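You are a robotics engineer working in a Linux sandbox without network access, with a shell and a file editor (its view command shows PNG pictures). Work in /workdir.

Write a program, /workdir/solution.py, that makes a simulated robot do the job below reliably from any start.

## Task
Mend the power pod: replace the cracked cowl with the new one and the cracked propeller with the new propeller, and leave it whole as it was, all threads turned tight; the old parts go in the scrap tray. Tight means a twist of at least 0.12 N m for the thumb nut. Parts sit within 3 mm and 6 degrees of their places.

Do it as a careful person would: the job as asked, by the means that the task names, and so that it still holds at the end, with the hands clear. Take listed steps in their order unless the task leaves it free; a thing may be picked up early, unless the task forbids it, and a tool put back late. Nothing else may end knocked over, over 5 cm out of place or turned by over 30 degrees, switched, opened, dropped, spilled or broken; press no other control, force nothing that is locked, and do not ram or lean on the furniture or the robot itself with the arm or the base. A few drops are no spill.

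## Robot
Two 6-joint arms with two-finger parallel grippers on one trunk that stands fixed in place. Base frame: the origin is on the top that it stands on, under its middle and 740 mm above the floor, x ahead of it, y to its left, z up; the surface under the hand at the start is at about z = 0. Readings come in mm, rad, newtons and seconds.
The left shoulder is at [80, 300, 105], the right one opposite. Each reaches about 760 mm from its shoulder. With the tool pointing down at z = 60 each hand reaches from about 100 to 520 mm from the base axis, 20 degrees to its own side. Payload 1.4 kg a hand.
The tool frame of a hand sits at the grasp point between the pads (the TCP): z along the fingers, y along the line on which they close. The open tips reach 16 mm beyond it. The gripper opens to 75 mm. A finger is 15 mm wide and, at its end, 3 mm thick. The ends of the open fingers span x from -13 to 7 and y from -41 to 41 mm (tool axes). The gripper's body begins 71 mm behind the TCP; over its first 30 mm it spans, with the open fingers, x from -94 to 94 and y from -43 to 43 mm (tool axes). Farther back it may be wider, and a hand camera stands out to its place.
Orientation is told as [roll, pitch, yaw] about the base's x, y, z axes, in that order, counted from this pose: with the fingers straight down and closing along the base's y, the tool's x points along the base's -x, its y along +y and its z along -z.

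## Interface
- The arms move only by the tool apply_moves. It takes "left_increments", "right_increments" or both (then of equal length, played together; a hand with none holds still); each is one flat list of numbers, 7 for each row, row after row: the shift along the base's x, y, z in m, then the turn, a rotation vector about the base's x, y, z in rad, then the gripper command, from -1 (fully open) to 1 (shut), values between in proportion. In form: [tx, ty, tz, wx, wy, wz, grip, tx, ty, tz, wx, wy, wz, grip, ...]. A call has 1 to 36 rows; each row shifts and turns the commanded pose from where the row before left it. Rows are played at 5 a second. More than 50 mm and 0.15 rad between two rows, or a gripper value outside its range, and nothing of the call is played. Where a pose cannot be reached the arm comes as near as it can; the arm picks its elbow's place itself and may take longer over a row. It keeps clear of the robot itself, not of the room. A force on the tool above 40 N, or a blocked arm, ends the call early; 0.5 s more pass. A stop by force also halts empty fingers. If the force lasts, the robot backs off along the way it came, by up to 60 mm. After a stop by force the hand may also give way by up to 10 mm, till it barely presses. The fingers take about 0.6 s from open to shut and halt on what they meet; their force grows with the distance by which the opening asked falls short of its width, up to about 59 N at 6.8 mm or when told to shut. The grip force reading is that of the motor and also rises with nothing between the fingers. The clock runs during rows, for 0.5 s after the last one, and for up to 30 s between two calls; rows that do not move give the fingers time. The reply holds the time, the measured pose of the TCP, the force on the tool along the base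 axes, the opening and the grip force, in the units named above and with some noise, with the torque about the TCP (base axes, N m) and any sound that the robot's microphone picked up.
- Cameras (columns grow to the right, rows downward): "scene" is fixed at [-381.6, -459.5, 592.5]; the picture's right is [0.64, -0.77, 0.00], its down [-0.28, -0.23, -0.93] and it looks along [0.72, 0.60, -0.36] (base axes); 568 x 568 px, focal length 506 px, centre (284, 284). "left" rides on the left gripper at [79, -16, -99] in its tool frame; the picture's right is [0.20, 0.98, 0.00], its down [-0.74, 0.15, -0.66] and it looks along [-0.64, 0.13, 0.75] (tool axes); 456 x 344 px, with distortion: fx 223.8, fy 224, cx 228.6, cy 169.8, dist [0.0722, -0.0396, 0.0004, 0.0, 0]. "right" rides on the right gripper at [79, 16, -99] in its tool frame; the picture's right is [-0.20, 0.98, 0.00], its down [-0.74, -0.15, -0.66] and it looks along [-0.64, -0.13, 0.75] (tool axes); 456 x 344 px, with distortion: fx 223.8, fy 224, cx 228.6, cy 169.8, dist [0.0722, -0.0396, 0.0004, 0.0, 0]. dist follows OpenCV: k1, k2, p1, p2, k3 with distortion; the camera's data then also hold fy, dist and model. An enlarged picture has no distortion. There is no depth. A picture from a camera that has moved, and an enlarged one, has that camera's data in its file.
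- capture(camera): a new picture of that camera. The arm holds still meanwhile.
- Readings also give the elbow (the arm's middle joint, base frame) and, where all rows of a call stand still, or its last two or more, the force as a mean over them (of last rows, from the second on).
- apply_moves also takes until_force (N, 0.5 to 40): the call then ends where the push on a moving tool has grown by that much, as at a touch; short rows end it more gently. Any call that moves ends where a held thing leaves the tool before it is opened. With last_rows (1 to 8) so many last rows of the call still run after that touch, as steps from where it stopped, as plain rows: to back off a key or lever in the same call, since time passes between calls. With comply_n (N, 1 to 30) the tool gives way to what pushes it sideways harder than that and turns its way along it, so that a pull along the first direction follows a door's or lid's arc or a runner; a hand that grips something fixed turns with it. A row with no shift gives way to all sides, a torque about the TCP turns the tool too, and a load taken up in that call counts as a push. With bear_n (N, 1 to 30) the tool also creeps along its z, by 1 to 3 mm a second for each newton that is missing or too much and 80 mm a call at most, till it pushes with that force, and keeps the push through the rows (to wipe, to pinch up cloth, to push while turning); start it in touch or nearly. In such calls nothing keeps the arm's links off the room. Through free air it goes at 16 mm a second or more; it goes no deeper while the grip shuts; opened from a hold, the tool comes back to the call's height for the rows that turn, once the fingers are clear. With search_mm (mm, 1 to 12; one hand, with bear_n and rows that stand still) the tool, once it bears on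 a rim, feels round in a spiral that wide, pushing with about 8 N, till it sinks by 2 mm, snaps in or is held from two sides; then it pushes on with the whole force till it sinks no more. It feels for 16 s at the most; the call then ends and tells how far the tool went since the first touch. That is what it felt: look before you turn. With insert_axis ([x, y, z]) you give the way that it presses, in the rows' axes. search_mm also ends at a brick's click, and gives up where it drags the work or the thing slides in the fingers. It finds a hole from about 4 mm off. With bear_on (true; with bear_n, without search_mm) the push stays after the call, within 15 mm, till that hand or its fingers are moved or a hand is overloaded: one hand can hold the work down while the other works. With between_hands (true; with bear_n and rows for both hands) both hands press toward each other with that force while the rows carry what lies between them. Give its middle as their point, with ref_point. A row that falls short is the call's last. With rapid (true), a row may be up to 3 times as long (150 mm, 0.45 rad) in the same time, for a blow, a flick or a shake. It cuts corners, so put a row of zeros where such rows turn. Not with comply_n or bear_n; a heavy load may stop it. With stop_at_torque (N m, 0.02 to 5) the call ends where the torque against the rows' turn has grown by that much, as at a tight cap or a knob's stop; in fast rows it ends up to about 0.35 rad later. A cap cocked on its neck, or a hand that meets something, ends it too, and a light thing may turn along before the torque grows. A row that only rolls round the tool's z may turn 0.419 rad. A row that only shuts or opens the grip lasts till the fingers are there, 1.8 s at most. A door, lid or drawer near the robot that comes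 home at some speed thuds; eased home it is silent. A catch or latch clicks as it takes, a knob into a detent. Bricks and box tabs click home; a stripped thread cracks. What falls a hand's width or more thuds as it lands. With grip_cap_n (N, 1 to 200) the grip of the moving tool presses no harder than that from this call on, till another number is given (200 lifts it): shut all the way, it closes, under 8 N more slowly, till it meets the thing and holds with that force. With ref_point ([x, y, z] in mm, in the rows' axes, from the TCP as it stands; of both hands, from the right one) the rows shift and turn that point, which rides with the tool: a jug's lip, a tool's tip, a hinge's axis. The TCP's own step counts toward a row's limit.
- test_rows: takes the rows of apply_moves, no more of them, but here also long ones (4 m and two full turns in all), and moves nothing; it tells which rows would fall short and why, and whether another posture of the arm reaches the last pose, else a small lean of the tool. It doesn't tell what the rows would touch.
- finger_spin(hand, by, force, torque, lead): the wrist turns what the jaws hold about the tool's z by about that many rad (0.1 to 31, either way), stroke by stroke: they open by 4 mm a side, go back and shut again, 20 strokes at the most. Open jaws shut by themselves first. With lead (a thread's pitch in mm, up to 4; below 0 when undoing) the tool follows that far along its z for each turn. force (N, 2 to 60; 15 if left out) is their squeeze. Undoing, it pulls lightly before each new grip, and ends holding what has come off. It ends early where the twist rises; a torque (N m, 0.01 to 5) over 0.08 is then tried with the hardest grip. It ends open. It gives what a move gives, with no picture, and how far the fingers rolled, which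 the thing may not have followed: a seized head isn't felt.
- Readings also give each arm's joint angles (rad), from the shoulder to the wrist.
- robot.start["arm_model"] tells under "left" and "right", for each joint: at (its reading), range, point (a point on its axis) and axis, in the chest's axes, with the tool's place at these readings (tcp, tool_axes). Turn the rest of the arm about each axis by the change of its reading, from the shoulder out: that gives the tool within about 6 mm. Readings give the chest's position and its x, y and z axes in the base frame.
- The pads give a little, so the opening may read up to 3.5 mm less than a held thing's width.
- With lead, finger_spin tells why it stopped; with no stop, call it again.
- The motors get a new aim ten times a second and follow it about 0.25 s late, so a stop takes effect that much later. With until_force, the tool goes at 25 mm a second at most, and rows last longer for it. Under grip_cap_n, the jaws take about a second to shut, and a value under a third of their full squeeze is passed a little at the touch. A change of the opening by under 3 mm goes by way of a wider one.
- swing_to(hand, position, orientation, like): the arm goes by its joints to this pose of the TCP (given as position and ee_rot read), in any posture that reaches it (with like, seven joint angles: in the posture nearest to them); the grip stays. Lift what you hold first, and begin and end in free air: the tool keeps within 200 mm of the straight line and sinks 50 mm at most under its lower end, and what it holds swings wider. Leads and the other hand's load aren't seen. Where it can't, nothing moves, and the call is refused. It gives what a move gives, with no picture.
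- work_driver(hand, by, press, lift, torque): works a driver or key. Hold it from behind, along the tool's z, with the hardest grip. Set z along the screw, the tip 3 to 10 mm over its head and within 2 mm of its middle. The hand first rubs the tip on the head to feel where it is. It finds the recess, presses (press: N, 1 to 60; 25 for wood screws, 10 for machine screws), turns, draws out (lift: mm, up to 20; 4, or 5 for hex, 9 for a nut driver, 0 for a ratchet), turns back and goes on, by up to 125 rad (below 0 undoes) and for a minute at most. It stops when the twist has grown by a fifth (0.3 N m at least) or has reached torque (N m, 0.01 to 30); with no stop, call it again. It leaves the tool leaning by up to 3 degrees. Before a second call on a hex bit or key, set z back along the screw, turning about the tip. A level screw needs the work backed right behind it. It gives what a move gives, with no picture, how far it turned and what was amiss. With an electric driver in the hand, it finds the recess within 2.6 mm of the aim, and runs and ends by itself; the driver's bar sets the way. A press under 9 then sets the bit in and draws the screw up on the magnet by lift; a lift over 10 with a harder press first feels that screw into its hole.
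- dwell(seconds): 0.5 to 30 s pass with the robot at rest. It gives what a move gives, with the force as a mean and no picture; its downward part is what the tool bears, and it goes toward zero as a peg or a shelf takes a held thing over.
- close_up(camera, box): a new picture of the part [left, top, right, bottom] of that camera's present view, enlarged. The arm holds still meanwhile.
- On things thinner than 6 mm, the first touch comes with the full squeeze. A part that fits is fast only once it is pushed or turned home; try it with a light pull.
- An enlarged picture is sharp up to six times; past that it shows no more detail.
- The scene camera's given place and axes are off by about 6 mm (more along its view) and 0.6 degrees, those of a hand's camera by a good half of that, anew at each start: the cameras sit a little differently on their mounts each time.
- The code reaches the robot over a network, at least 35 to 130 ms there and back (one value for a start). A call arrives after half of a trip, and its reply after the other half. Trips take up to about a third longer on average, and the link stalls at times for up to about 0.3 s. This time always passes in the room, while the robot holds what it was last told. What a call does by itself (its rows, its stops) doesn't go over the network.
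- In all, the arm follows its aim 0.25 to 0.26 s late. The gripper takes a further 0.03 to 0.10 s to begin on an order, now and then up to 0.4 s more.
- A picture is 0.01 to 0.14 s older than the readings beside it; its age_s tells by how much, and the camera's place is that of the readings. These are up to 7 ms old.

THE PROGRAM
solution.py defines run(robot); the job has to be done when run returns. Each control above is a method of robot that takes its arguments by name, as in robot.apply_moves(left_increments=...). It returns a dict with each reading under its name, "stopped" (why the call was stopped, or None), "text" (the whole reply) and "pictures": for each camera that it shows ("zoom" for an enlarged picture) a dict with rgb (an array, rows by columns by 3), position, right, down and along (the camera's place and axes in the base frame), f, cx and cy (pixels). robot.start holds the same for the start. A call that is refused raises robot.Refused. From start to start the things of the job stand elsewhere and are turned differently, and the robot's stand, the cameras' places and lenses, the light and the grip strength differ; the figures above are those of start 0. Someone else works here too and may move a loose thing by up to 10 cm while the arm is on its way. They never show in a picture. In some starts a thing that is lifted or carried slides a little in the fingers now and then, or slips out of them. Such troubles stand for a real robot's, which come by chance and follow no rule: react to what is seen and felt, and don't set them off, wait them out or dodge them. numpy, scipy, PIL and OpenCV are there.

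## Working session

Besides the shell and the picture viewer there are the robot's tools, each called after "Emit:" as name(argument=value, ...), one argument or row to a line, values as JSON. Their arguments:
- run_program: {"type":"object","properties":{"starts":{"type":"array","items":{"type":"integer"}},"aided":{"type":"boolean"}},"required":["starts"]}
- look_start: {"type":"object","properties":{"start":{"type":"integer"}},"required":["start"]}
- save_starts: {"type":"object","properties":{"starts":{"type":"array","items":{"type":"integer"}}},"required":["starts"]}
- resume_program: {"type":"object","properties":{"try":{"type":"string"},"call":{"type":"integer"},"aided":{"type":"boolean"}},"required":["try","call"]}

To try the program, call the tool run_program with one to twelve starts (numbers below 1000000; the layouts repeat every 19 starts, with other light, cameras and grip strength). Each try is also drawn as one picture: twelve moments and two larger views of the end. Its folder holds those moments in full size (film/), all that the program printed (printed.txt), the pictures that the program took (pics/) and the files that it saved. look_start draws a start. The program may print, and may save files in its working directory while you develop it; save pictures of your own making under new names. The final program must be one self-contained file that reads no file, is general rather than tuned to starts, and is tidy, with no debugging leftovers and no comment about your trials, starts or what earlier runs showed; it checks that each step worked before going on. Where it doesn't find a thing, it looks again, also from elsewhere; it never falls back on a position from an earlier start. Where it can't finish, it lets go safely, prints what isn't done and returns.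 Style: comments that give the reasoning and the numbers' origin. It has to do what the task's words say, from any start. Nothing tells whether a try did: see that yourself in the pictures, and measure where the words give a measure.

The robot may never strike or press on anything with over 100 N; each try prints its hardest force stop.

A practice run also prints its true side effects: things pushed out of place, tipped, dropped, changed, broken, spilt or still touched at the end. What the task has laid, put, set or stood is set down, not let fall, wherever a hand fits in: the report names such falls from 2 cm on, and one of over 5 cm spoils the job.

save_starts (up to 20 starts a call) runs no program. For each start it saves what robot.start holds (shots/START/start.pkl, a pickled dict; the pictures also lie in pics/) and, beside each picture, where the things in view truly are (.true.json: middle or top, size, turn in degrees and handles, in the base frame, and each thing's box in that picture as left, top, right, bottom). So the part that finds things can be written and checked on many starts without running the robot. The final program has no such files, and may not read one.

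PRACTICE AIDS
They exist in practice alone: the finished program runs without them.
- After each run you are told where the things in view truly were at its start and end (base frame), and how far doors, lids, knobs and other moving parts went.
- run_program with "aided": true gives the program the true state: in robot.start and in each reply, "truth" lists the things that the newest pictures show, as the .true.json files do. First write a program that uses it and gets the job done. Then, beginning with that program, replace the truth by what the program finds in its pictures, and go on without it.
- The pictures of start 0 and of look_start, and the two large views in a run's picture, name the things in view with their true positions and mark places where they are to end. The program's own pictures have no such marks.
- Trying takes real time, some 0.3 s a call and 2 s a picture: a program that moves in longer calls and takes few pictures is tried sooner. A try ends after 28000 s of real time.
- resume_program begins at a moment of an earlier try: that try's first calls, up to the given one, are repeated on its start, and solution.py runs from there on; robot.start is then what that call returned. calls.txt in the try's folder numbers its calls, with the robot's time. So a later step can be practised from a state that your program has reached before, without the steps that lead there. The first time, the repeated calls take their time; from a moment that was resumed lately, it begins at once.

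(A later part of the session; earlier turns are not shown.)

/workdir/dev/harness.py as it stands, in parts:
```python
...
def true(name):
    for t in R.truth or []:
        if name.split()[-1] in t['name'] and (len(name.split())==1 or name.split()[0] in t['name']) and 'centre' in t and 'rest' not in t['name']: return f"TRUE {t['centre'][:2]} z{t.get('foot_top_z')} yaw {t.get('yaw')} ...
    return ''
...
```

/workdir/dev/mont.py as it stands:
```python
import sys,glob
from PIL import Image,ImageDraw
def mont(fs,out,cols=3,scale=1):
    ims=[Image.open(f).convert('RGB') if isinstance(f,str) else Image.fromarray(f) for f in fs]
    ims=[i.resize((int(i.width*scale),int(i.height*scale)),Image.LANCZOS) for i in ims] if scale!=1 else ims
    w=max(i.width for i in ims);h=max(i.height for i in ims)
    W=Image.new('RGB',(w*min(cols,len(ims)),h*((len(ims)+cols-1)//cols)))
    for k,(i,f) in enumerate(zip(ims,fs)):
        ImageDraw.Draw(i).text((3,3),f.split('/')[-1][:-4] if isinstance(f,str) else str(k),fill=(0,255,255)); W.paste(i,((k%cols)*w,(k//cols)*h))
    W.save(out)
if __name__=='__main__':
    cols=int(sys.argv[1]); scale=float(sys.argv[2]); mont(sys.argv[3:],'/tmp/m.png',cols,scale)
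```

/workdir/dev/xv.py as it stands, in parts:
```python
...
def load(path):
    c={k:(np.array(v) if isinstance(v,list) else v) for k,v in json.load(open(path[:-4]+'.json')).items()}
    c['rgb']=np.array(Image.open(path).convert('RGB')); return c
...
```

```bash
cd /workdir; sed -n '/STEP 6/,/STEP 7/p' runs/029_start5/log.txt | cut -c1-220; echo ......;  sed -n '/STEP 8/,$p' runs/029_start5/log.txt | cut -c1-220
```

```text
[269 356s] STEP 6 new cowl on the pod real 384
[270 359s]     mv use/withdraw/travel 12 [ 254.1 -389.   197.3] [ -0.3 -15.4 -24.8] F [0.3 0.7 0. ] Tz -0.06 gap 75.1  
[270 359s] PLAN new cowl on the pod [226.7  68.   34. ] [  0.   -8.  -74.4]
[271 364s]     mv fetch/travel 21 [225.3  68.   79.8] [  0.1  -8.3 -74.2] F [ 0.3 -1.3  2.5] Tz 0.02 gap 74.6  
[272 364s]   fit 90 ex left new cowl 0.84/119 [229.5  67.1   1.2] [  0.3   0.2 127.8] d [2.5 0.5 1.2]
[272 364s]    -> [229.5  67.1   1.2] [  0.    0.  127.8] TRUE [229.0, 68.0] z[0.0, 51.0] yaw -41.0 tilt 0
[273 365s]     mv fetch/move/push 6 [229.7  67.3  43.3] [ -0.3  -8.1 -74.4] F [-0.2  0.2  1.5] Tz 0.02 gap 74.6  
[274 367s]     mv fetch/move/push 4 [227.8  68.4  34.3] [ -0.2  -7.9 -74.6] F [ 3.  -4.4  0.7] Tz -0.06 gap 74.6  
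[275 368s]     mv fetch/grip 1 [228.6  69.   33.8] [ -0.3  -7.8 -74.6] F [-0.2  0.3  0. ] Tz 0.0 gap 56.0  
[276 371s]     mv fetch/lift/push 9 [227.9  69.9  70.5] [ -0.5  -6.9 -74.5] F [ 0.5  0.2 -0.6] Tz 0.02 gap 56.0  
[276 371s] RECOVER the new cowl did not come up
[281 377s]     mv recover/set_down/travel 30 [216.2 473.3 149.6] [-0.1 -8.1 88.3] F [0.4 0.9 0.7] Tz -0.03 gap 56.0  
[282 377s]   bare True (array([214.2, 477.4,   0. ]), np.float64(50.4))
[283 377s]   fit 91 hold 0.87/124 [217.2 477.5 116.8] [  0.    0.1 -69.3] d [-0.4  1.5 -0.1]
[283 377s]    grasp [ 1.   0.4 32.8] [  3.2  -7.2 157.4] room [217.2 477.5 116.8] [  0.    0.1 -69.3] TRUE [215.0, 474.0] z[115.0, 167.0] yaw 122.0 tilt 1
[284 380s]     mv set_down/move/push 9 [212.3 474.1  45.1] [-0.3 -8.2 89.3] F [1.  0.9 0.5] Tz 0.01 gap 56.0  
[285 382s]     mv set_down/touch_down/push 5 [211.8 474.1  33.9] [-0.3 -8.2 89.4] F [ 1.9 -0.2  4.6] Tz 0.06 gap 56.0  
[286 383s]     mv set_down/release/push 3 [209.3 474.7  35.2] [-0.5 -8.6 89.9] F [1.1 1.4 0.9] Tz -0.02 gap 56.0  
[287 384s]     mv set_down/release/grip 1 [209.6 474.5  35.3] [-0.6 -8.5 89.9] F [-0.1 -0.7 -0.1] Tz -0.01 gap 68.2  
[288 385s]     mv release/move/push 6 [207.8 474.1  76. ] [-0.2 -8.6 89.9] F [ 0.9  0.4 -1.1] Tz 0.02 gap 68.2  
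[289 385s]   fit 92 ex left new cowl 0.94/132 [210.  479.2   1.6] [ -0.4   0.6 -67.8] d [ 0.8  0.6 -1.1]
[289 385s]    -> [210.  479.2   1.6] [  0.    0.  -67.8] TRUE [209.0, 474.0] z[0.0, 51.0] yaw 124.0 tilt 0
[292 385s] PLAN new cowl on the pod [209.1 478.1  35.5] [ 0.  -8.  50.1]
[293 390s]     mv fetch/travel 17 [208.  478.4  81.9] [-0.  -8.4 50. ] F [-3.7 -1.4 -0.6] Tz -0.06 gap 73.3  
[294 390s]   fit 93 ex left new cowl 0.06/7 [226.5 479.8  24.8] [ -0.1   0.1 -67.8] d [16.5  0.6 23.3]
[294 390s]    -> None TRUE [293.0, 475.0] z[0.0, 51.0] yaw 123.0 tilt 0
[295 392s]     mv outlooks/aimed_at/travel 10 [151.4 434.8 194.8] [  0.1 -10.2  50.1] F [0.3 0.6 0.9] Tz 0.01 gap 73.3  
[296 392s]   likely left new cowl [array([289., 472.])]
[297 392s]   fit 94 ex left new cowl 0.99/119 [293.3 478.9   1.5] [ -0.   -0.4 108.5] d [4.1 7.4 1.5]
[297 392s]    -> [294.4 479.7   0. ] [  0.    0.  108.5] TRUE [293.0, 475.0] z[0.0, 51.0] yaw 123.0 tilt 0
[297 392s] PLAN new cowl on the pod [293.2 478.8  34. ] [ 0.  -8.  37.5]
[298 396s]     mv fetch/travel 13 [292.8 476.9  79.2] [-0.4 -8.3 37.4] F [0.3 0.3 0.9] Tz 0.0 gap 73.3  
[299 396s]   fit 95 ex left new cowl 0.88/125 [295.  478.4   0.4] [  0.1  -0.5 108.5] d [ 0.6 -1.3  0.4]
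[299 396s]    -> [295.  478.4   0.4] [  0.    0.  108.5] TRUE [293.0, 475.0] z[0.0, 51.0] yaw 123.0 tilt 0
[300 398s]     mv fetch/move/push 6 [292.6 477.5  42.2] [-0.1 -7.8 37.4] F [-0.4 -0.1  0.2] Tz -0.06 gap 73.3  
[301 399s]     mv fetch/move/push 3 [293.8 476.9  34.2] [-0.1 -7.8 37.3] F [-0.3  0.7  0.9] Tz -0.05 gap 73.3  
[302 400s]     mv fetch/grip 1 [294.  476.8  34. ] [ 0.1 -7.8 37.4] F [1.3 1.3 2. ] Tz 0.02 gap 56.2  
[303 403s]     mv fetch/lift/push 9 [293.2 476.3  71.2] [ 0.2 -7.4 37.6] F [ 0.4  0.1 -1.2] Tz -0.04 gap 56.2  
[303 403s] RECOVER the new cowl did not come up
[305 406s]     mv recover/set_down/travel 11 [213.9 476.3 152.2] [ 0.3 -7.6 48.7] F [1.6 0.7 1.3] Tz -0.01 gap 56.2  
[306 406s]   bare True (array([214.2, 477.4,   0. ]), np.float64(50.4))
[307 406s]   fit 96 hold 0.87/123 [214.2 477.8 118.6] [  0.7  -0.7 119.8] d [-1.  -0.4  0.1]
[307 406s]    grasp [ 3.8  0.5 33.3] [ -7.6   2.  -71.1] room [214.2 477.8 118.6] [  0.7  -0.7 119.8] TRUE [213.0, 475.0] z[117.0, 168.0] yaw 134.0 tilt 0
[308 408s]     mv set_down/move/push 10 [213.4 476.4  45.2] [-0.3 -8.3 49. ] F [2.6 0.9 1.4] Tz 0.02 gap 56.2  
[309 410s]     mv set_down/touch_down/push 5 [213.4 476.4  34.8] [-0.3 -8.3 49. ] F [1.6 0.4 4.6] Tz 0.04 gap 56.2  
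[310 411s]     mv set_down/release/push 3 [213.2 476.1  35.3] [-0.3 -8.6 49. ] F [1.2 1.  0.9] Tz -0.01 gap 56.2  
[311 412s]     mv set_down/release/grip 1 [213.4 475.5  34.4] [-0.3 -8.8 49.2] F [0.  1.4 0.4] Tz -0.05 gap 68.3  
[312 414s]     mv release/move/push 7 [212.8 475.4  74.6] [-0.2 -8.3 48.8] F [ 0.6  0.6 -1.9] Tz -0.04 gap 68.3  
[313 414s]   fit 97 ex left new cowl 0.87/123 [214.3 477.2   1.4] [  0.1  -0.5 119.9] d [ 0.5 -0.  -0.5]
[313 414s]    -> [214.3 477.2   1.4] [  0.    0.  119.9] TRUE [213.0, 473.0] z[0.0, 51.0] yaw 135.0 tilt 0
[316 414s] PLAN new cowl on the pod [213.3 476.2  35.3] [ 0. -8. 49.]
[317 417s]     mv fetch/travel 12 [211.1 476.1  82.7] [-0.2 -8.7 48.9] F [3.1 2.4 2.3] Tz 0.02 gap 73.0  
[318 417s]   fit 98 ex left new cowl 0.87/123 [213.7 477.4   1.2] [  0.1  -0.5 119.9] d [-0.6  0.2 -0.1]
[318 417s]    -> [213.7 477.4   1.2] [  0.    0.  119.9] TRUE [213.0, 473.0] z[0.0, 51.0] yaw 135.0 tilt 0
[319 420s]     mv fetch/move/push 7 [212.7 476.4  43.7] [-0.1 -8.  49.1] F [-1.8  1.6  1. ] Tz -0.01 gap 73.0  
[320 421s]     mv fetch/move/push 4 [213.  476.9  35.1] [-0.2 -7.9 49.1] F [-0.4 -0.3  0.2] Tz -0.03 gap 73.0  
[321 422s]     mv fetch/grip 1 [213.1 477.2  34.5] [ 0.1 -8.1 48.9] F [0.1 0.1 1.8] Tz 0.0 gap 55.9  
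[322 425s]     mv fetch/lift/push 9 [212.9 477.   73.1] [ 0.1 -7.7 48.8] F [ 0.6  0.1 -0.7] Tz 0.0 gap 55.9  
[323 431s]     mv put_on/travel 27 [317.8  56.5 177.1] [  0.3  -8.6 -43.7] F [1.1 0.7 0.6] Tz 0.01 gap 55.9  
[324 431s]   fit 99 hold 0.77/109 [318.3  56.9 144.2] [-0.4 -0.9 27.4] d [-0.2  0.9  0.4]
[324 431s]    grasp [ 4.4  0.4 33. ] [ -7.8   2.2 -71. ] room [318.3  56.9 144.2] [-0.4 -0.9 27.4] TRUE [318.0, 57.0] z[143.0, 195.0] yaw 42.0 tilt 1
[325 431s]   fit 100 pod 0.70/177 [317.3  54.1   0.3] [  0.2   0.  179.8] d [ 0.3 -0.3  0.3]
[326 432s]     mv find_shaft/move/push 4 [316.6  53.5 164.8] [ -0.2  -7.7 -43.7] F [-0.3  0.8 -1.2] Tz 0.0 gap 55.9  
[327 433s]     mv put_on/find_shaft/push 2 [317.7  53.6 163.9] [ -0.6  -7.9 -43.3] F [ 1.1 -1.9  1. ] Tz 0.02 gap 55.9  
[328 438s]     mv find_shaft/press/push 18 [316.3  52.3 152.3] [ -0.8  -7.9 -43.9] F [-0.1 -0.9  0.6] Tz -0.01 gap 55.9  
[329 442s]     mv put_on/push 18 [316.8  54.   74.1] [ -0.6  -8.2 -43.6] F [ 0.8 -0.7  0.2] Tz -0.02 gap 55.9  
[330 443s]     mv put_on/press/push 4 [316.7  53.3  69.8] [ -0.6  -8.4 -43.7] F [ 2.6 -2.4  5.2] Tz -0.04 gap 55.9  
[331 444s]     mv put_on/release/push 3 [316.6  53.5  70. ] [ -0.6  -8.4 -43.7] F [-0.3  0.8 -0.5] Tz -0.03 gap 55.9  
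[332 445s]     mv put_on/release/grip 1 [316.6  53.5  70. ] [ -0.6  -8.4 -43.7] F [-0.8  0.5 -0.6] Tz 0.0 gap 67.9  
[333 447s]     mv release/move/push 6 [318.2  53.4 109.8] [ -0.6  -8.2 -43.5] F [ 4.9 -3.8  1.3] Tz -0.05 gap 67.9  
[333 447s] STEP 7 backplate on the pod real 462
......
[351 479s] STEP 8 new propeller on the pod real 487
[352 479s] PLAN new propeller on the pod [230.8 283.4  31.8] [  0.    0.  106.7]
[353 485s]     mv fetch/travel 25 [231.4 284.6  63.7] [ -0.1   0.8 106.8] F [0.7 0.  1.4] Tz 0.05 gap 27.2  
[354 485s]   fit 104 ex left new propeller 0.83/158 [232.4 282.2  16.3] [ 0.3  0.1 17.1] d [ 1.6 -1.2  1.3]
[354 485s]    -> [232.4 282.2  16.3] [ 0.   0.  17.1] TRUE [232.0, 280.0] z[15.0, 24.0] yaw -73.0 tilt 0
[355 487s]     mv fetch/move/push 4 [231.  280.5  39.6] [  0.5   0.1 107. ] F [-0.3  0.5  2.3] Tz -0.03 gap 27.2  
[356 488s]     mv fetch/touch_down/push 5 [230.8 279.9  27.4] [  0.5   0.1 106.9] F [-0.6 -0.6  0.2] Tz -0.01 gap 27.2  
[357 490s]     mv fetch/touch_down/push 3 [231.6 279.8  23.6] [  0.3   0.1 107. ] F [-0.1 -0.1  1.2] Tz 0.02 gap 27.2  
[358 491s]     mv fetch/touch_down/push 3 [231.1 279.7  22.9] [  0.5   0.1 107. ] F [-1.8 -1.1  4.6] Tz 0.0 gap 27.2  
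[359 492s]     mv fetch/push 3 [231.5 279.7  23.4] [  0.5   0.1 107. ] F [ 0.  -0.4  2.2] Tz 0.01 gap 27.2  
[360 493s]     mv fetch/grip 1 [231.5 279.6  23.7] [  0.3  -0.1 107.3] F [-0.1  1.3  1.2] Tz -0.04 gap 17.0  
[361 495s]     mv fetch/lift/push 6 [229.9 276.8  51.1] [  0.7  -0.1 107.3] F [ 0.4  0.  -1.4] Tz 0.01 gap 17.0  
[362 502s]     mv put_on/travel 36 [316.9  58.3 158.9] [  0.5  -0.8 -89.8] F [-2.3  1.6 -0.8] Tz -0.02 gap 17.0  
[363 502s]   fit 105 hold 0.84/97 [317.   55.7 149.3] [   1.7    0.3 -179.7] d [-0.  -0.1  6.6]
[363 502s]    grasp [-3.2  0.6  9.2] [-0.9 -0.3 89.9] room [317.   55.7 149.3] [   1.7    0.3 -179.7] TRUE [317.0, 57.0] z[148.0, 162.0] yaw 90.0 tilt 2
[364 502s]   fit 106 pod 0.90/198 [316.6  55.2   0.2] [  0.1  -0.1 179.8] d [-0.5  0.7  0.2]
[365 504s]     mv find_shaft/move/push 5 [317.5  56.8 142.9] [  0.    1.1 -90.3] F [-0.1  0.   0.6] Tz 0.0 gap 17.0  
[366 505s]     mv put_on/find_shaft/push 2 [316.1  58.5 139. ] [ -0.4   1.5 -90.3] F [ 0.1 -0.5  0.5] Tz 0.02 gap 17.0  
[367 510s]     mv find_shaft/press/push 18 [317.2  58.3 134.8] [  1.2   0.9 -90.9] F [ 0.1 -1.5  4.7] Tz 0.02 gap 17.0  
[368 511s]     mv put_on/find_shaft/push 4 [318.5  56.7 139.4] [  0.8   1.3 -90.9] F [-1.1  1.6 -0.3] Tz -0.02 gap 17.0  
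[369 512s]     mv put_on/find_shaft/push 2 [315.7  55.1 139.5] [  0.2   0.9 -90.3] F [0.1 0.4 0. ] Tz 0.0 gap 17.0  
[370 516s]     mv find_shaft/press/push 18 [314.9  55.8 134.4] [  0.4   0.7 -90.6] F [-1.3 -0.6  2.9] Tz -0.01 gap 17.0  
[371 518s]     mv put_on/find_shaft/push 5 [316.7  55.1 139.9] [  0.3   0.7 -90.4] F [-0.9  0.9 -1.1] Tz -0.01 gap 17.0  
[372 518s]     mv put_on/find_shaft/push 2 [316.9  54.8 140.6] [  0.3   0.8 -90.3] F [-1.6  1.8 -1.5] Tz 0.01 gap 17.0  
[373 523s]     mv find_shaft/press/push 18 [315.1  56.6 134.7] [  0.5   0.8 -90.6] F [-1.8  1.2  2.6] Tz -0.04 gap 17.0  
[374 524s]     mv put_on/find_shaft/push 5 [316.9  57.7 141.1] [  0.2   1.  -90.2] F [-0.8  0.1 -0.5] Tz -0.02 gap 17.0  
[375 525s]     mv put_on/find_shaft/push 2 [318.1  56.8 140.1] [  0.2   1.1 -90.2] F [ 0.   1.  -1.2] Tz -0.03 gap 17.0  
[376 529s]     mv find_shaft/press/push 18 [316.3  57.3 134.7] [  0.5   0.8 -91. ] F [-0.5  1.1  2.8] Tz -0.05 gap 17.0  
[377 531s]     mv put_on/find_shaft/push 5 [316.7  56.5 142. ] [  0.3   1.1 -90.7] F [-2.8  3.2 -2. ] Tz -0.04 gap 17.0  
[378 531s]   fit 107 hold 0.64/75 [317.   55.  133.4] [  0.2  -0.1 179.4] d [-0.1  0.5 -0.7]
[378 531s]    grasp [-2.2  0.3  7.8] [-1.2 -0.6 89.9] room [316.9  55.4 134. ] [  0.2  -0.1 179.4] TRUE [317.0, 56.0] z[134.0, 144.0] yaw 89.0 tilt 1
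[379 531s]   fit 108 pod 0.87/193 [316.6  54.2  -0.3] [ -0.   -0.1 179.8] d [-0.5 -0.2 -0.3]
[380 532s]     mv find_shaft/move/push 2 [316.9  55.3 140.9] [  0.5   1.2 -89.8] F [-0.6  0.8 -1.1] Tz -0.02 gap 17.0  
[381 533s]     mv put_on/find_shaft/push 2 [316.4  55.2 139.2] [  0.3   1.3 -90.3] F [0.8 0.  1.7] Tz -0.03 gap 17.0  
[382 537s]     mv find_shaft/press/push 18 [317.4  55.2 127.7] [  0.4   0.7 -90.6] F [0.  1.6 0.2] Tz -0.04 gap 17.0  
[383 539s]     mv put_on/push 6 [316.8  54.2 115.3] [  0.5   0.6 -90.6] F [ 3.6 -3.5  5.9] Tz 0.01 gap 17.0  
[384 540s]     mv put_on/press/push 4 [317.2  54.2 114.6] [  1.    0.  -90.6] F [ 4.4 -5.9 10.5] Tz 0.02 gap 17.0  
[385 544s]     mv put_on/press/push 13 [317.4  54.4 114.1] [  2.   -0.9 -90.5] F [ 1.3 -1.2 11.4] Tz 0.03 gap 17.0  
[386 547s]     mv put_on/press/push 13 [317.8  54.5 114.2] [  2.2  -1.1 -90.5] F [ 1.4 -2.1 12.6] Tz 0.03 gap 17.0  
[387 550s]     mv put_on/press/push 13 [317.8  54.5 113.9] [  2.3  -1.2 -90.5] F [ 0.8 -0.9 14.3] Tz 0.04 gap 17.0  
[387 550s] RECOVER the new propeller does not go home
[388 553s]     mv recover/push 10 [317.2  53.5 137.4] [  1.9  -1.  -90.5] F [-0.1  1.8 -1.4] Tz -0.01 gap 17.0  
[390 556s]     mv recover/set_down/travel 16 [262.7 191.7 128.5] [  0.2   0.8 -27.8] F [0.6 1.1 0.7] Tz 0.01 gap 17.0  
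[391 556s]   bare True (array([267.5, 189.7,   0. ]), np.float64(31.0))
[392 556s]   fit 109 hold 0.78/91 [265.1 191.3 119.9] [   0.     0.  -117.8] d [ 0.5 -0.1 -0.8]
[392 556s]    grasp [-2.   0.3  7.8] [-0.7 -0.2 89.9] room [264.5 191.5 120.6] [   0.     0.  -117.8] TRUE [262.0, 192.0] z[120.0, 130.0] yaw 152.0 tilt 0
[393 559s]     mv set_down/move/push 10 [267.  188.5  16.3] [  0.2   0.8 -27.9] F [0.  0.2 3.3] Tz -0.03 gap 17.0  
[394 561s]     mv set_down/touch_down/push 5 [267.6 188.4  15.9] [  0.2   0.6 -27.8] F [ 0.6 -1.  12.6] Tz 0.03 gap 17.0  
[394 561s] STOPPED the new propeller came down on something
[394 561s] END real 561
```

```bash
cd /workdir; grep -n "fit.*propeller\|fit.*hold" runs/029_start5/log.txt runs/029_start0/log.txt | cut -c1-200 | head -60; sed -n '/STEP 3/,/STEP 4/p' runs/029_start5/log.txt | cut -c1-200 | head -40
```

```text
runs/029_start5/log.txt:24:[20 18s]   fit 10 ex scene new propeller 0.67/110 [222.1 274.3  22.8] [   0.1    0.  -163.3] d [-18.6  33.9   7.8]
runs/029_start5/log.txt:51:[41 43s]   fit 17 hold 0.52/46 [133.2 104.5 116. ] [ 0.  -0.4 53.4] d [-0.   1.   0.7]
runs/029_start5/log.txt:105:[92 152s]   fit 20 hold 0.56/50 [199.5 141.5 114.8] [-3.1  1.  74.8] d [ 1.9 -1.2 -1.7]
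runs/029_start5/log.txt:124:[108 174s]   fit 23 hold 0.85/78 [317.5 269.4 115.3] [ -1.4   1.4 156.8] d [0.6 0.3 0.2]
runs/029_start5/log.txt:152:[132 205s]   fit 33 ex right cracked propeller 0.71/99 [317.4  54.   98.6] [ -0.3   0.1 179.2] d [ 0.3 -0.4 -0.4]
runs/029_start5/log.txt:162:[141 219s]   fit 35 hold 0.46/56 [ 258.6 -208.7  116.4] [ 0.9 -0.3 86.6] d [ 2.9 -1.1 -3.1]
runs/029_start5/log.txt:169:[147 227s]   fit 36 ex right cracked propeller 0.45/81 [ 251.9 -207.     6.6] [-0.4  0.2 86.1] d [-3.2 -0.8  1.1]
runs/029_start5/log.txt:173:[150 231s]   fit 37 ex right cracked propeller 0.31/56 [ 333.8 -249.1    1.9] [  0.1  -0.  161.8] d [ 50.3 -25.1  -2.1]
runs/029_start5/log.txt:175:[151 231s]   fit 38 ex right cracked propeller 0.39/63 [ 492.  -489.2  -19.7] [  0.2   0.  179.4] d [ 35.1   5.  -23.7]
runs/029_start5/log.txt:177:[152 231s]   fit 39 ex right cracked propeller 0.26/29 [528.5   7.   -9.9] [  0.1  -0.  -96.4] d [-18.7  10.1 -13.9]
runs/029_start5/log.txt:179:[153 231s]   fit 40 ex right cracked propeller 0.49/66 [ 508.  -554.1  -31.8] [  -0.2    0.  -173. ] d [ -7.1 -17.9 -35.8]
runs/029_start5/log.txt:182:[155 231s]   fit 41 ex scene cracked propeller 0.29/46 [ 519.  -326.2  -36.6] [  -0.1   -0.  -137. ] d [-34.4   8.2 -40.6]
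runs/029_start5/log.txt:186:[158 235s]   fit 42 ex right cracked propeller 0.33/59 [ 343.4 -229.    -9.9] [  0.1  -0.1 176.9] d [ 59.3  -4.9 -13.9]
runs/029_start5/log.txt:188:[159 235s]   fit 43 ex right cracked propeller 0.40/67 [ 481.9 -484.1  -13.8] [  0.3  -0.  178. ] d [ 14.9  35.3 -17.8]
runs/029_start5/log.txt:190:[160 235s]   fit 44 ex right cracked propeller 0.39/67 [ 512.6 -508.6  -36.3] [  0.2  -0.  178.2] d [ -4.4  29.9 -40.3]
runs/029_start5/log.txt:194:[163 238s]   fit 45 ex right cracked propeller 0.32/59 [ 334.3 -249.4    1.2] [  0.1  -0.  151.6] d [ 33.5 -22.4  -2.8]
runs/029_start5/log.txt:196:[164 238s]   fit 46 ex right cracked propeller 0.47/79 [ 512.6 -506.8  -45.4] [  0.1   0.  178.3] d [  8.6  29.7 -49.4]
runs/029_start5/log.txt:200:[167 242s]   fit 47 ex right cracked propeller 0.17/34 [ 340.7 -181.8   46.8] [ 0.  -0.  86.2] d [ 8.2 28.9 42.8]
runs/029_start5/log.txt:202:[168 242s]   fit 48 ex right cracked propeller 0.20/32 [41.2  8.2 30.5] [  -0.    -0.  -172.1] d [  9.2 -22.3  26.5]
runs/029_start5/log.txt:204:[169 242s]   fit 49 ex right cracked propeller 0.43/41 [399.8  96.3  25.9] [ 0.2 -0.  -0.1] d [-20.4  16.7  21.9]
runs/029_start5/log.txt:206:[170 242s]   fit 50 ex right cracked propeller 0.20/24 [186.1 114.7  14.7] [  0.1  -0.  120.6] d [53.3 -1.3 10.7]
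runs/029_start5/log.txt:210:[173 247s]   fit 51 ex right cracked propeller 0.22/26 [400.5 126.8   9.7] [ 0.  -0.  73.1] d [ 41.1 -30.2   5.7]
runs/029_start5/log.txt:214:[176 250s]   fit 52 ex right cracked propeller 0.24/31 [ 385.7 -426.5  -13.7] [-0.  -0.  87.9] d [  9.9 -11.4 -17.7]
runs/029_start5/log.txt:216:[177 250s]   fit 53 ex right cracked propeller 0.18/29 [502.4  25.8 -25.9] [  0.   -0.  -94.5] d [-30.8  -5.9 -29.9]
runs/029_start5/log.txt:218:[178 250s]   fit 54 ex right cracked propeller 0.28/55 [ 463.4 -490.7  -20.7] [ 0.  0. 57.] d [  1.5  31.2 -24.7]
runs/029_start5/log.txt:220:[179 250s]   fit 55 ex right cracked propeller 0.22/38 [ 617.1 -608.4   12. ] [  -0.1   -0.  -157.7] d [17.7 -5.9  8. ]
runs/029_start5/log.txt:224:[182 256s]   fit 56 ex right cracked propeller 0.39/55 [ 426.5 -364.5   21.5] [  0.   -0.1 179.9] d [ 71.1 -12.6  17.5]
runs/029_start5/log.txt:226:[183 256s]   fit 57 ex right cracked propeller 0.19/37 [ 189.9 -461.7   12.4] [-0.  -0.  84.9] d [-29.3 -50.3   8.4]
runs/029_start5/log.txt:228:[184 256s]   fit 58 ex right cracked propeller 0.45/65 [ 504.6 -372.4  -32.8] [  0.   -0.1 179.4] d [ 34.4  -2.2 -36.8]
runs/029_start5/log.txt:230:[185 256s]   fit 59 ex right cracked propeller 0.41/70 [ 520.4 -498.4  -46.9] [  -0.3    0.  -175. ] d [  6.8  18.3 -50.9]
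runs/029_start5/log.txt:234:[188 260s]   fit 60 ex right cracked propeller 0.33/56 [ 427.3 -342.1   17.9] [  -0.1   -0.1 -170.3] d [68.3 11.9 13.9]
runs/029_start5/log.txt:236:[189 260s]   fit 61 ex right cracked propeller 0.23/49 [ 344.8 -411.9   26.6] [ 0.  -0.  99.3] d [51.9  1.7 22.6]
runs/029_start5/log.txt:238:[190 260s]   fit 62 ex right cracked propeller 0.26/44 [ 543.6 -350.4  -33.8] [  0.   -0.1 128.8] d [ -6.4  19.7 -37.8]
runs/029_start5/log.txt:240:[191 260s]   fit 63 ex right cracked propeller 0.35/59 [ 478.4 -467.5  -27. ] [  0.    0.  179.9] d [ -7.   39.9 -31. ]
runs/029_start5/log.txt:244:[194 267s]   fit 64 ex right cracked propeller 0.04/7 [383.8 141.2   9. ] [-0.   0.  63.6] d [ 52.1 -12.2   5. ]
runs/029_start5/log.txt:248:[197 271s]   fit 65 ex right cracked propeller 0.15/31 [ 542.8 -372.9   22.9] [ -0.    0.  -93.7] d [13.2 -6.6 18.9]
runs/029_start5/log.txt:250:[198 271s]   fit 66 ex right cracked propeller 0.30/54 [ 481.6 -477.7  -52.7] [  0.    0.1 179.6] d [ 14.   29.9 -56.7]
runs/029_start5/log.txt:252:[199 271s]   fit 67 ex right cracked propeller 0.32/54 [ 372.4 -693.     8.7] [  -0.1    0.  -102.5] d [39.7  5.7  4.7]
runs/029_start5/log.txt:254:[200 271s]   fit 68 ex right cracked propeller 0.33/53 [ 376.1 -767.4   -1.3] [ 0.2  0.1 95.4] d [31.5 -6.1 -5.3]
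runs/029_start5/log.txt:259:[204 278s]   fit 69 ex left cracked propeller 0.00/0 [409.8 -56.4   4. ] [ 0.   0.  43.2] d [0. 0. 0.]
runs/029_start5/log.txt:261:[205 278s]   fit 70 ex left cracked propeller 0.32/37 [ 619.8 -427.9   35.5] [  -0.    0. -145.] d [29.3 10.1 31.5]
runs/029_start5/log.txt:263:[206 278s]   fit 71 ex left cracked propeller 0.28/34 [505.1 373.8 -31.6] [  0.1  -0.  167. ] d [-12.7 -42.2 -35.6]
runs/029_start5/log.txt:267:[209 281s]   fit 72 ex left cracked propeller 0.21/13 [393.9 -24.5   5.9] [ -0.1  -0.  167.5] d [19.7 10.   1.9]
runs/029_start5/log.txt:269:[210 281s]   fit 73 ex left cracked propeller 0.27/23 [513.8  -0.3  34.9] [ 0.1  0.  77.9] d [33.5  8.3 30.9]
runs/029_start5/log.txt:271:[211 281s]   fit 74 ex left cracked propeller 0.30/49 [443.4  53.5 -28.2] [  0.1   0.1 161.8] d [-24.2  -8.8 -32.2]
runs/029_start5/log.txt:273:[212 281s]   fit 75 ex left cracked propeller 0.31/19 [516.6 426.4  36. ] [ -0.    0.  -74.1] d [23.4  3.4 32. ]
runs/029_start5/log.txt:277:[215 284s]   fit 76 ex left cracked propeller 0.27/43 [430.1 101.8  52.3] [ -0.    0.  153.7] d [-28.6  39.6  48.3]
runs/029_start5/log.txt:281:[218 289s]   fit 77 ex left cracked propeller 0.26/48 [552.7 428.1  35.4] [ -0.1   0.  -84.6] d [29.2 21.8 31.4]
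runs/029_start5/log.txt:300:[234 311s]   fit 79 hold 0.88/89 [313.3 363.2 115. ] [ -0.    0.1 177.6] d [ 0.9  0.4 -0.8]
runs/029_start5/log.txt:337:[263 347s]   fit 88 hold 0.76/103 [ 315.3 -266.8  120.2] [ -0.4  -1.1 133. ] d [1.2 0.5 1.6]
runs/029_start5/log.txt:359:[283 377s]   fit 91 hold 0.87/124 [217.2 477.5 116.8] [  0.    0.1 -69.3] d [-0.4  1.5 -0.1]
runs/029_start5/log.txt:387:[307 406s]   fit 96 hold 0.87/123 [214.2 477.8 118.6] [  0.7  -0.7 119.8] d [-1.  -0.4  0.1]
runs/029_start5/log.txt:405:[324 431s]   fit 99 hold 0.77/109 [318.3  56.9 144.2] [-0.4 -0.9 27.4] d [-0.2  0.9  0.4]
runs/029_start5/log.txt:427:[342 465s]   fit 102 hold 0.87/89 [318.9  56.3 143.1] [  0.7   2.3 159.7] d [-0.1  0.5 -1.3]
runs/029_start5/log.txt:441:[354 485s]   fit 104 ex left new propeller 0.83/158 [232.4 282.2  16.3] [ 0.3  0.1 17.1] d [ 1.6 -1.2  1.3]
runs/029_start5/log.txt:451:[363 502s]   fit 105 hold 0.84/97 [317.   55.7 149.3] [   1.7    0.3 -179.7] d [-0.  -0.1  6.6]
runs/029_start5/log.txt:467:[378 531s]   fit 107 hold 0.64/75 [317.   55.  133.4] [  0.2  -0.1 179.4] d [-0.1  0.5 -0.7]
runs/029_start5/log.txt:482:[392 556s]   fit 109 hold 0.78/91 [265.1 191.3 119.9] [   0.     0.  -117.8] d [ 0.5 -0.1 -0.8]
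runs/029_start0/log.txt:24:[20 18s]   fit 10 ex scene new propeller 0.20/38 [ 380.  -336.9   37.4] [  -0.     0.  -100.8] d [17.4 25.5 22.4]
runs/029_start0/log.txt:26:[21 18s]   fit 11 ex scene new propeller 0.68/111 [253.8 390.9  15.5] [ 0.4 -0.  27.9] d [-19.2  38.8   0.5]
[114 181s] STEP 3 cracked propeller in the scrap tray real 201
[115 185s]     mv use/withdraw/travel 15 [252.2 391.5 197.5] [ 0.4 -5.2 24.5] F [0.4 0.8 0.8] Tz -0.04 gap 74.6  
[116 189s]     mv use/calibrate/travel 15 [264.4 -48.6 208.7] [  0.1 -15.   54.3] F [-0.3  0.3 -1.2] Tz 0.02 gap 74.8  
[117 189s]   fit 25 mount 1.00/80 [264.  -51.6 217.8] [  0.1 -14.9  54.2] d [-0.9 -2.5  9.2]
[118 189s]   fit 26 cal 0.65/260 [315.2  20.6 -13.8] [  3.7  -4.1 178.6] d [  1.4 -29.8 -14.1]
[119 191s]     mv calibrate/move/push 4 [252.7 -63.9 172.7] [ -0.4 -10.8  53.9] F [3.2 5.2 3.1] Tz -0.03 gap 74.8  
[120 191s]   fit 27 cal 0.71/275 [316.6  54.9  -0.4] [ -0.   -0.2 179.9] d [-0.5  0.5 -0.4]
[121 193s]     mv calibrate/move/push 5 [296.2  -3.1 189.5] [  0.1 -19.6  54.1] F [2.5 2.  2.8] Tz 0.04 gap 74.8  
[122 193s]   fit 28 cal 0.68/256 [315.6  56.    1.5] [ -0.2  -0.  179.7] d [-1.4  1.5  1.5]
[123 196s]     mv calibrate/move/push 8 [312.  -12.9 187.8] [-12.1 -12.8 100.1] F [-0.2 -0.2 -1.2] Tz -0.03 gap 74.8  
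[124 196s]   fit 29 cal 0.79/324 [316.7  55.7   0.1] [ -0.2   0.2 179.9] d [-0.4  1.3  0.1]
[125 200s]     mv calibrate/move/push 15 [259.4  -0.7 190.1] [  9.9 -10.7   8.8] F [0.3 0.4 0.7] Tz 0.0 gap 74.8  
[126 200s]   fit 30 cal 0.80/334 [316.3  54.2   0.6] [ -0.4   0.  179.7] d [-0.8 -0.3  0.6]
[127 202s]     mv calibrate/move/push 8 [266.3 -45.6 181.1] [  0.5 -12.3  53.4] F [-0.9 -0.1 -1.3] Tz -0.05 gap 74.8  
[128 202s]   fit 31 cal 0.69/275 [317.4  54.4  -0.6] [  0.2  -0.2 179.7] d [ 0.3 -0.1 -0.6]
[128 202s] CAL right [-0.6  0.7 -1.9 -4.3  0.5 -1.4] [-6.7 -2.3 -1.9] [317.1  54.4   0. ] [  0.    0.  179.8]
[129 202s] PLAN cracked propeller in the scrap tray [317.1  50.8 116.9] [  0.  -20.   89.8]
[130 205s]     mv fetch/travel 10 [317.3  51.  147.2] [ -0.2 -20.3  90. ] F [5.5 5.3 2.6] Tz -0.01 gap 26.6  
[131 205s]   fit 32 pod 0.84/228 [315.9  56.    0.2] [ -0.1  -0.1 179.8] d [-1.2  1.6  0.2]
[132 205s]   fit 33 ex right cracked propeller 0.71/99 [317.4  54.   98.6] [ -0.3   0.1 179.2] d [ 0.3 -0.4 -0.4]
[132 205s]    -> [317.4  54.   98.6] [  0.    0.  179.2] TRUE [317.0, 54.0] z[99.0, 108.0] yaw -91.0 tilt 0
[133 208s]     mv fetch/move/push 4 [316.2  50.2 122.8] [  0.3 -19.9  89.5] F [-0.7 -1.5 -1.4] Tz 0.01 gap 26.6  
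[134 209s]     mv fetch/move/push 3 [317.   51.7 117.2] [  0.3 -20.1  88.9] F [1.  1.4 0.7] Tz 0.02 gap 26.6  
[135 210s]     mv fetch/grip 1 [316.5  51.5 116.8] [  0.4 -20.2  89. ] F [2.2 2.  0.6] Tz 0.0 gap 16.8  
[136 212s]     mv fetch/lift/push 9 [315.1  51.1 156.4] [ -0.1 -20.7  77.4] F [-1.6 -2.7 -0.8] Tz 0.04 gap 16.8  
[137 216s]     mv set_down/aimed_at/travel 17 [ 222.3 -271.2  193.4] [ -0.1 -17.8  15.5] F [1.  0.4 0.1] Tz 0.01 gap 16.8  
[138 216s]   fit 34 ex right scrap tray 0.96/47 [ 253.7 -244.5   -0.3] [ 0.1  0.2 86.4] d [-5.   1.7 -0.3]
[138 216s]    -> [ 253.5 -244.5    0. ] [ 0.   0.  86.4] TRUE [261.0, -240.0] z[0.0, 30.0] yaw -93.0 tilt 0
[140 219s]     mv set_down/travel 8 [ 250.5 -207.4  136.9] [  0.5 -19.3  -4.2] F [ 0.5 -0.5  1.3] Tz 0.0 gap 16.8  
[141 219s]   fit 35 hold 0.46/56 [ 258.6 -208.7  116.4] [ 0.9 -0.3 86.6] d [ 2.9 -1.1 -3.1]
[141 219s]    grasp [ 2.2 -0.1 18.4] [-20.3  -0.1 -90.6] room [ 254.7 -207.8  119. ] [ 0.9 -0.3 86.6] TRUE [257.0, -206.0] z[117.0, 129.0] yaw 176.0 tilt 1
[142 222s]     mv set_down/move/push 9 [ 250.2 -206.5   33.1] [  0.3 -20.4  -4.2] F [-1.  -0.5  1.2] Tz 0.03 gap 16.8  
[143 223s]     mv set_down/touch_down/push 5 [ 250.6 -205.9   23.1] [  0.2 -20.5  -4.1] F [ 0.3 -1.4  5.8] Tz 0.05 gap 16.8  
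[144 224s]     mv set_down/release/push 3 [ 250.7 -205.8   23.5] [  0.3 -20.6  -4.1] F [-0.4 -1.5  1.9] Tz -0.02 gap 16.8  
[145 225s]     mv set_down/release/grip 1 [ 250.4 -206.1   23. ] [  0.1 -20.7  -4.1] F [ 1.2 -0.2 -0.5] Tz 0.01 gap 26.8  
[146 227s]     mv release/move/push 6 [ 250.3 -206.8   50.2] [  0.1 -20.5  -4.2] F [ 0.   0.1 -0.4] Tz 0.0 gap 26.8  
[147 227s]   fit 36 ex right cracked propeller 0.45/81 [ 251.9 -207.     6.6] [-0.4  0.2 86.1] d [-3.2 -0.8  1.1]
[147 227s]    -> None TRUE [255.0, -207.0] z[4.0, 13.0] yaw 176.0 tilt 0
[148 231s]     mv outlooks/aimed_at/travel 13 [ 212.7 -246.1  197.6] [  0.1 -18.   25.4] F [-0.1  0.4 -0.3] Tz -0.02 gap 74.5  
[149 231s]   likely right cracked propeller [array([ 284., -224.]), array([ 457., -494.]), array([547.,  -3.]), array([ 515., -536.])]
```

```bash
cd /workdir; ls runs/029_start5/pics | tail -30; python3 -c "
import json;d=json.load(open('shots/5/pics/000_scene.true.json'));print(d if not isinstance(d,dict) else list(d.keys()))" 2>&1 | cut -c1-3000; ls shots/5/pics
```

```text
344_zoom.json
344_zoom.png
350_zoom.json
350_zoom.png
355_zoom.json
355_zoom.png
362_zoom.json
362_zoom.png
363_zoom.json
363_zoom.png
374_zoom.json
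374_zoom.png
381_zoom.json
381_zoom.png
382_zoom.json
382_zoom.png
394_zoom.json
394_zoom.png
404_zoom.json
404_zoom.png
405_zoom.json
405_zoom.png
420_zoom.json
420_zoom.png
421_zoom.json
421_zoom.png
433_left.json
433_left.png
434_zoom.json
434_zoom.png
['time_s', 'things']
000_left.json
000_left.png
000_left.true.json
000_right.json
000_right.png
000_right.true.json
000_scene.json
000_scene.png
000_scene.true.json
```

```bash
cd /workdir; python3 dev/mont.py 3 1.25 runs/029_start5/fits/{033,035,036,104,105,107}.jpg; python3 -c "
import json;d=json.load(open('shots/5/pics/000_scene.true.json'))
for t in d['things']: print(t)" | cut -c1-330
```

```text
{'name': 'new cowl', 'centre': [229.0, 68.0, 26.0], 'size': [57.0, 57.0, 51.0], 'yaw': -41.0, 'tilt': 0, 'foot_top_z': [0.0, 51.0], 'box': [255, 368, 287, 408]}
{'name': 'spinner backplate', 'centre': [317.0, 55.0, 95.0], 'size': [46.0, 46.0, 8.0], 'yaw': -90.0, 'tilt': 0, 'foot_top_z': [91.0, 99.0], 'box': [294, 336, 318, 345]}
{'name': 'new propeller', 'centre': [232.0, 280.0, 20.0], 'size': [196.0, 19.0, 9.0], 'yaw': -73.0, 'tilt': 0, 'foot_top_z': [15.0, 24.0], 'box': [144, 339, 233, 361]}
{'name': 'spinner cone', 'centre': [317.0, 55.0, 124.0], 'size': [45.0, 46.0, 50.0], 'yaw': -90.0, 'tilt': 0, 'foot_top_z': [99.0, 149.0], 'box': [294, 310, 319, 341]}
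{'name': 'cracked cowl', 'centre': [317.0, 55.0, 62.0], 'size': [57.0, 57.0, 51.0], 'yaw': -90.0, 'tilt': 0, 'foot_top_z': [36.0, 87.0], 'box': [291, 339, 322, 372]}
{'name': 'cracked propeller', 'centre': [317.0, 55.0, 103.0], 'size': [196.0, 19.0, 9.0], 'yaw': -90.0, 'tilt': 0, 'foot_top_z': [99.0, 108.0], 'box': [264, 315, 352, 351]}
{'name': 'black plug', 'centre': [384.0, -350.0, 6.0], 'size': [11.0, 11.0, 50.0], 'yaw': -90.0, 'tilt': 90, 'foot_top_z': [0.0, 11.0], 'box': [519, 437, 533, 454]}
{'name': 'leaflet', 'centre': [532.0, 209.0, 133.0], 'size': [420.0, 193.0, 265.0], 'yaw': -99.0, 'tilt': 0, 'foot_top_z': [0.0, 265.0], 'box': [214, 175, 411, 365]}
{'name': 'black plug', 'centre': [384.0, -410.0, 6.0], 'size': [11.0, 11.0, 50.0], 'yaw': -90.0, 'tilt': 90, 'foot_top_z': [0.0, 11.0], 'box': [555, 451, 568, 469]}
{'name': 'scrap tray', 'centre': [261.0, -240.0, 15.0], 'size': [150.0, 250.0, 30.0], 'yaw': -93.0, 'tilt': 0, 'foot_top_z': [0.0, 30.0], 'box': [350, 404, 509, 512]}
{'name': 'propeller rest', 'centre': [232.0, 280.0, 12.0], 'size': [120.0, 32.0, 23.0], 'yaw': -73.0, 'tilt': 0, 'foot_top_z': [0.0, 23.0], 'box': [157, 348, 218, 368]}
{'name': 'black lead', 'centre': [263.0, -380.0, 3.0], 'corners': [[186.0, -400.0, 2.0], [361.0, -410.0, 6.0], [361.0, -350.0, 6.0], [186.0, -360.0, 2.0]], 'top_z': 6.0, 'box': [476, 452, 557, 532]}
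{'name': 'red plug', 'centre': [384.0, -465.0, 6.0], 'size': [11.0, 11.0, 50.0], 'yaw': -90.0, 'tilt': 90, 'foot_top_z': [0.0, 11.0]}
{'name': 'red plug', 'centre': [384.0, -525.0, 6.0], 'size': [11.0, 11.0, 50.0], 'yaw': -90.0, 'tilt': 90, 'foot_top_z': [0.0, 11.0]}
{'name': 'red lead', 'centre': [263.0, -495.0, 3.0], 'corners': [[186.0, -515.0, 2.0], [361.0, -525.0, 6.0], [361.0, -465.0, 6.0], [186.0, -475.0, 2.0]], 'top_z': 6.0, 'box': [552, 517, 568, 568]}
```

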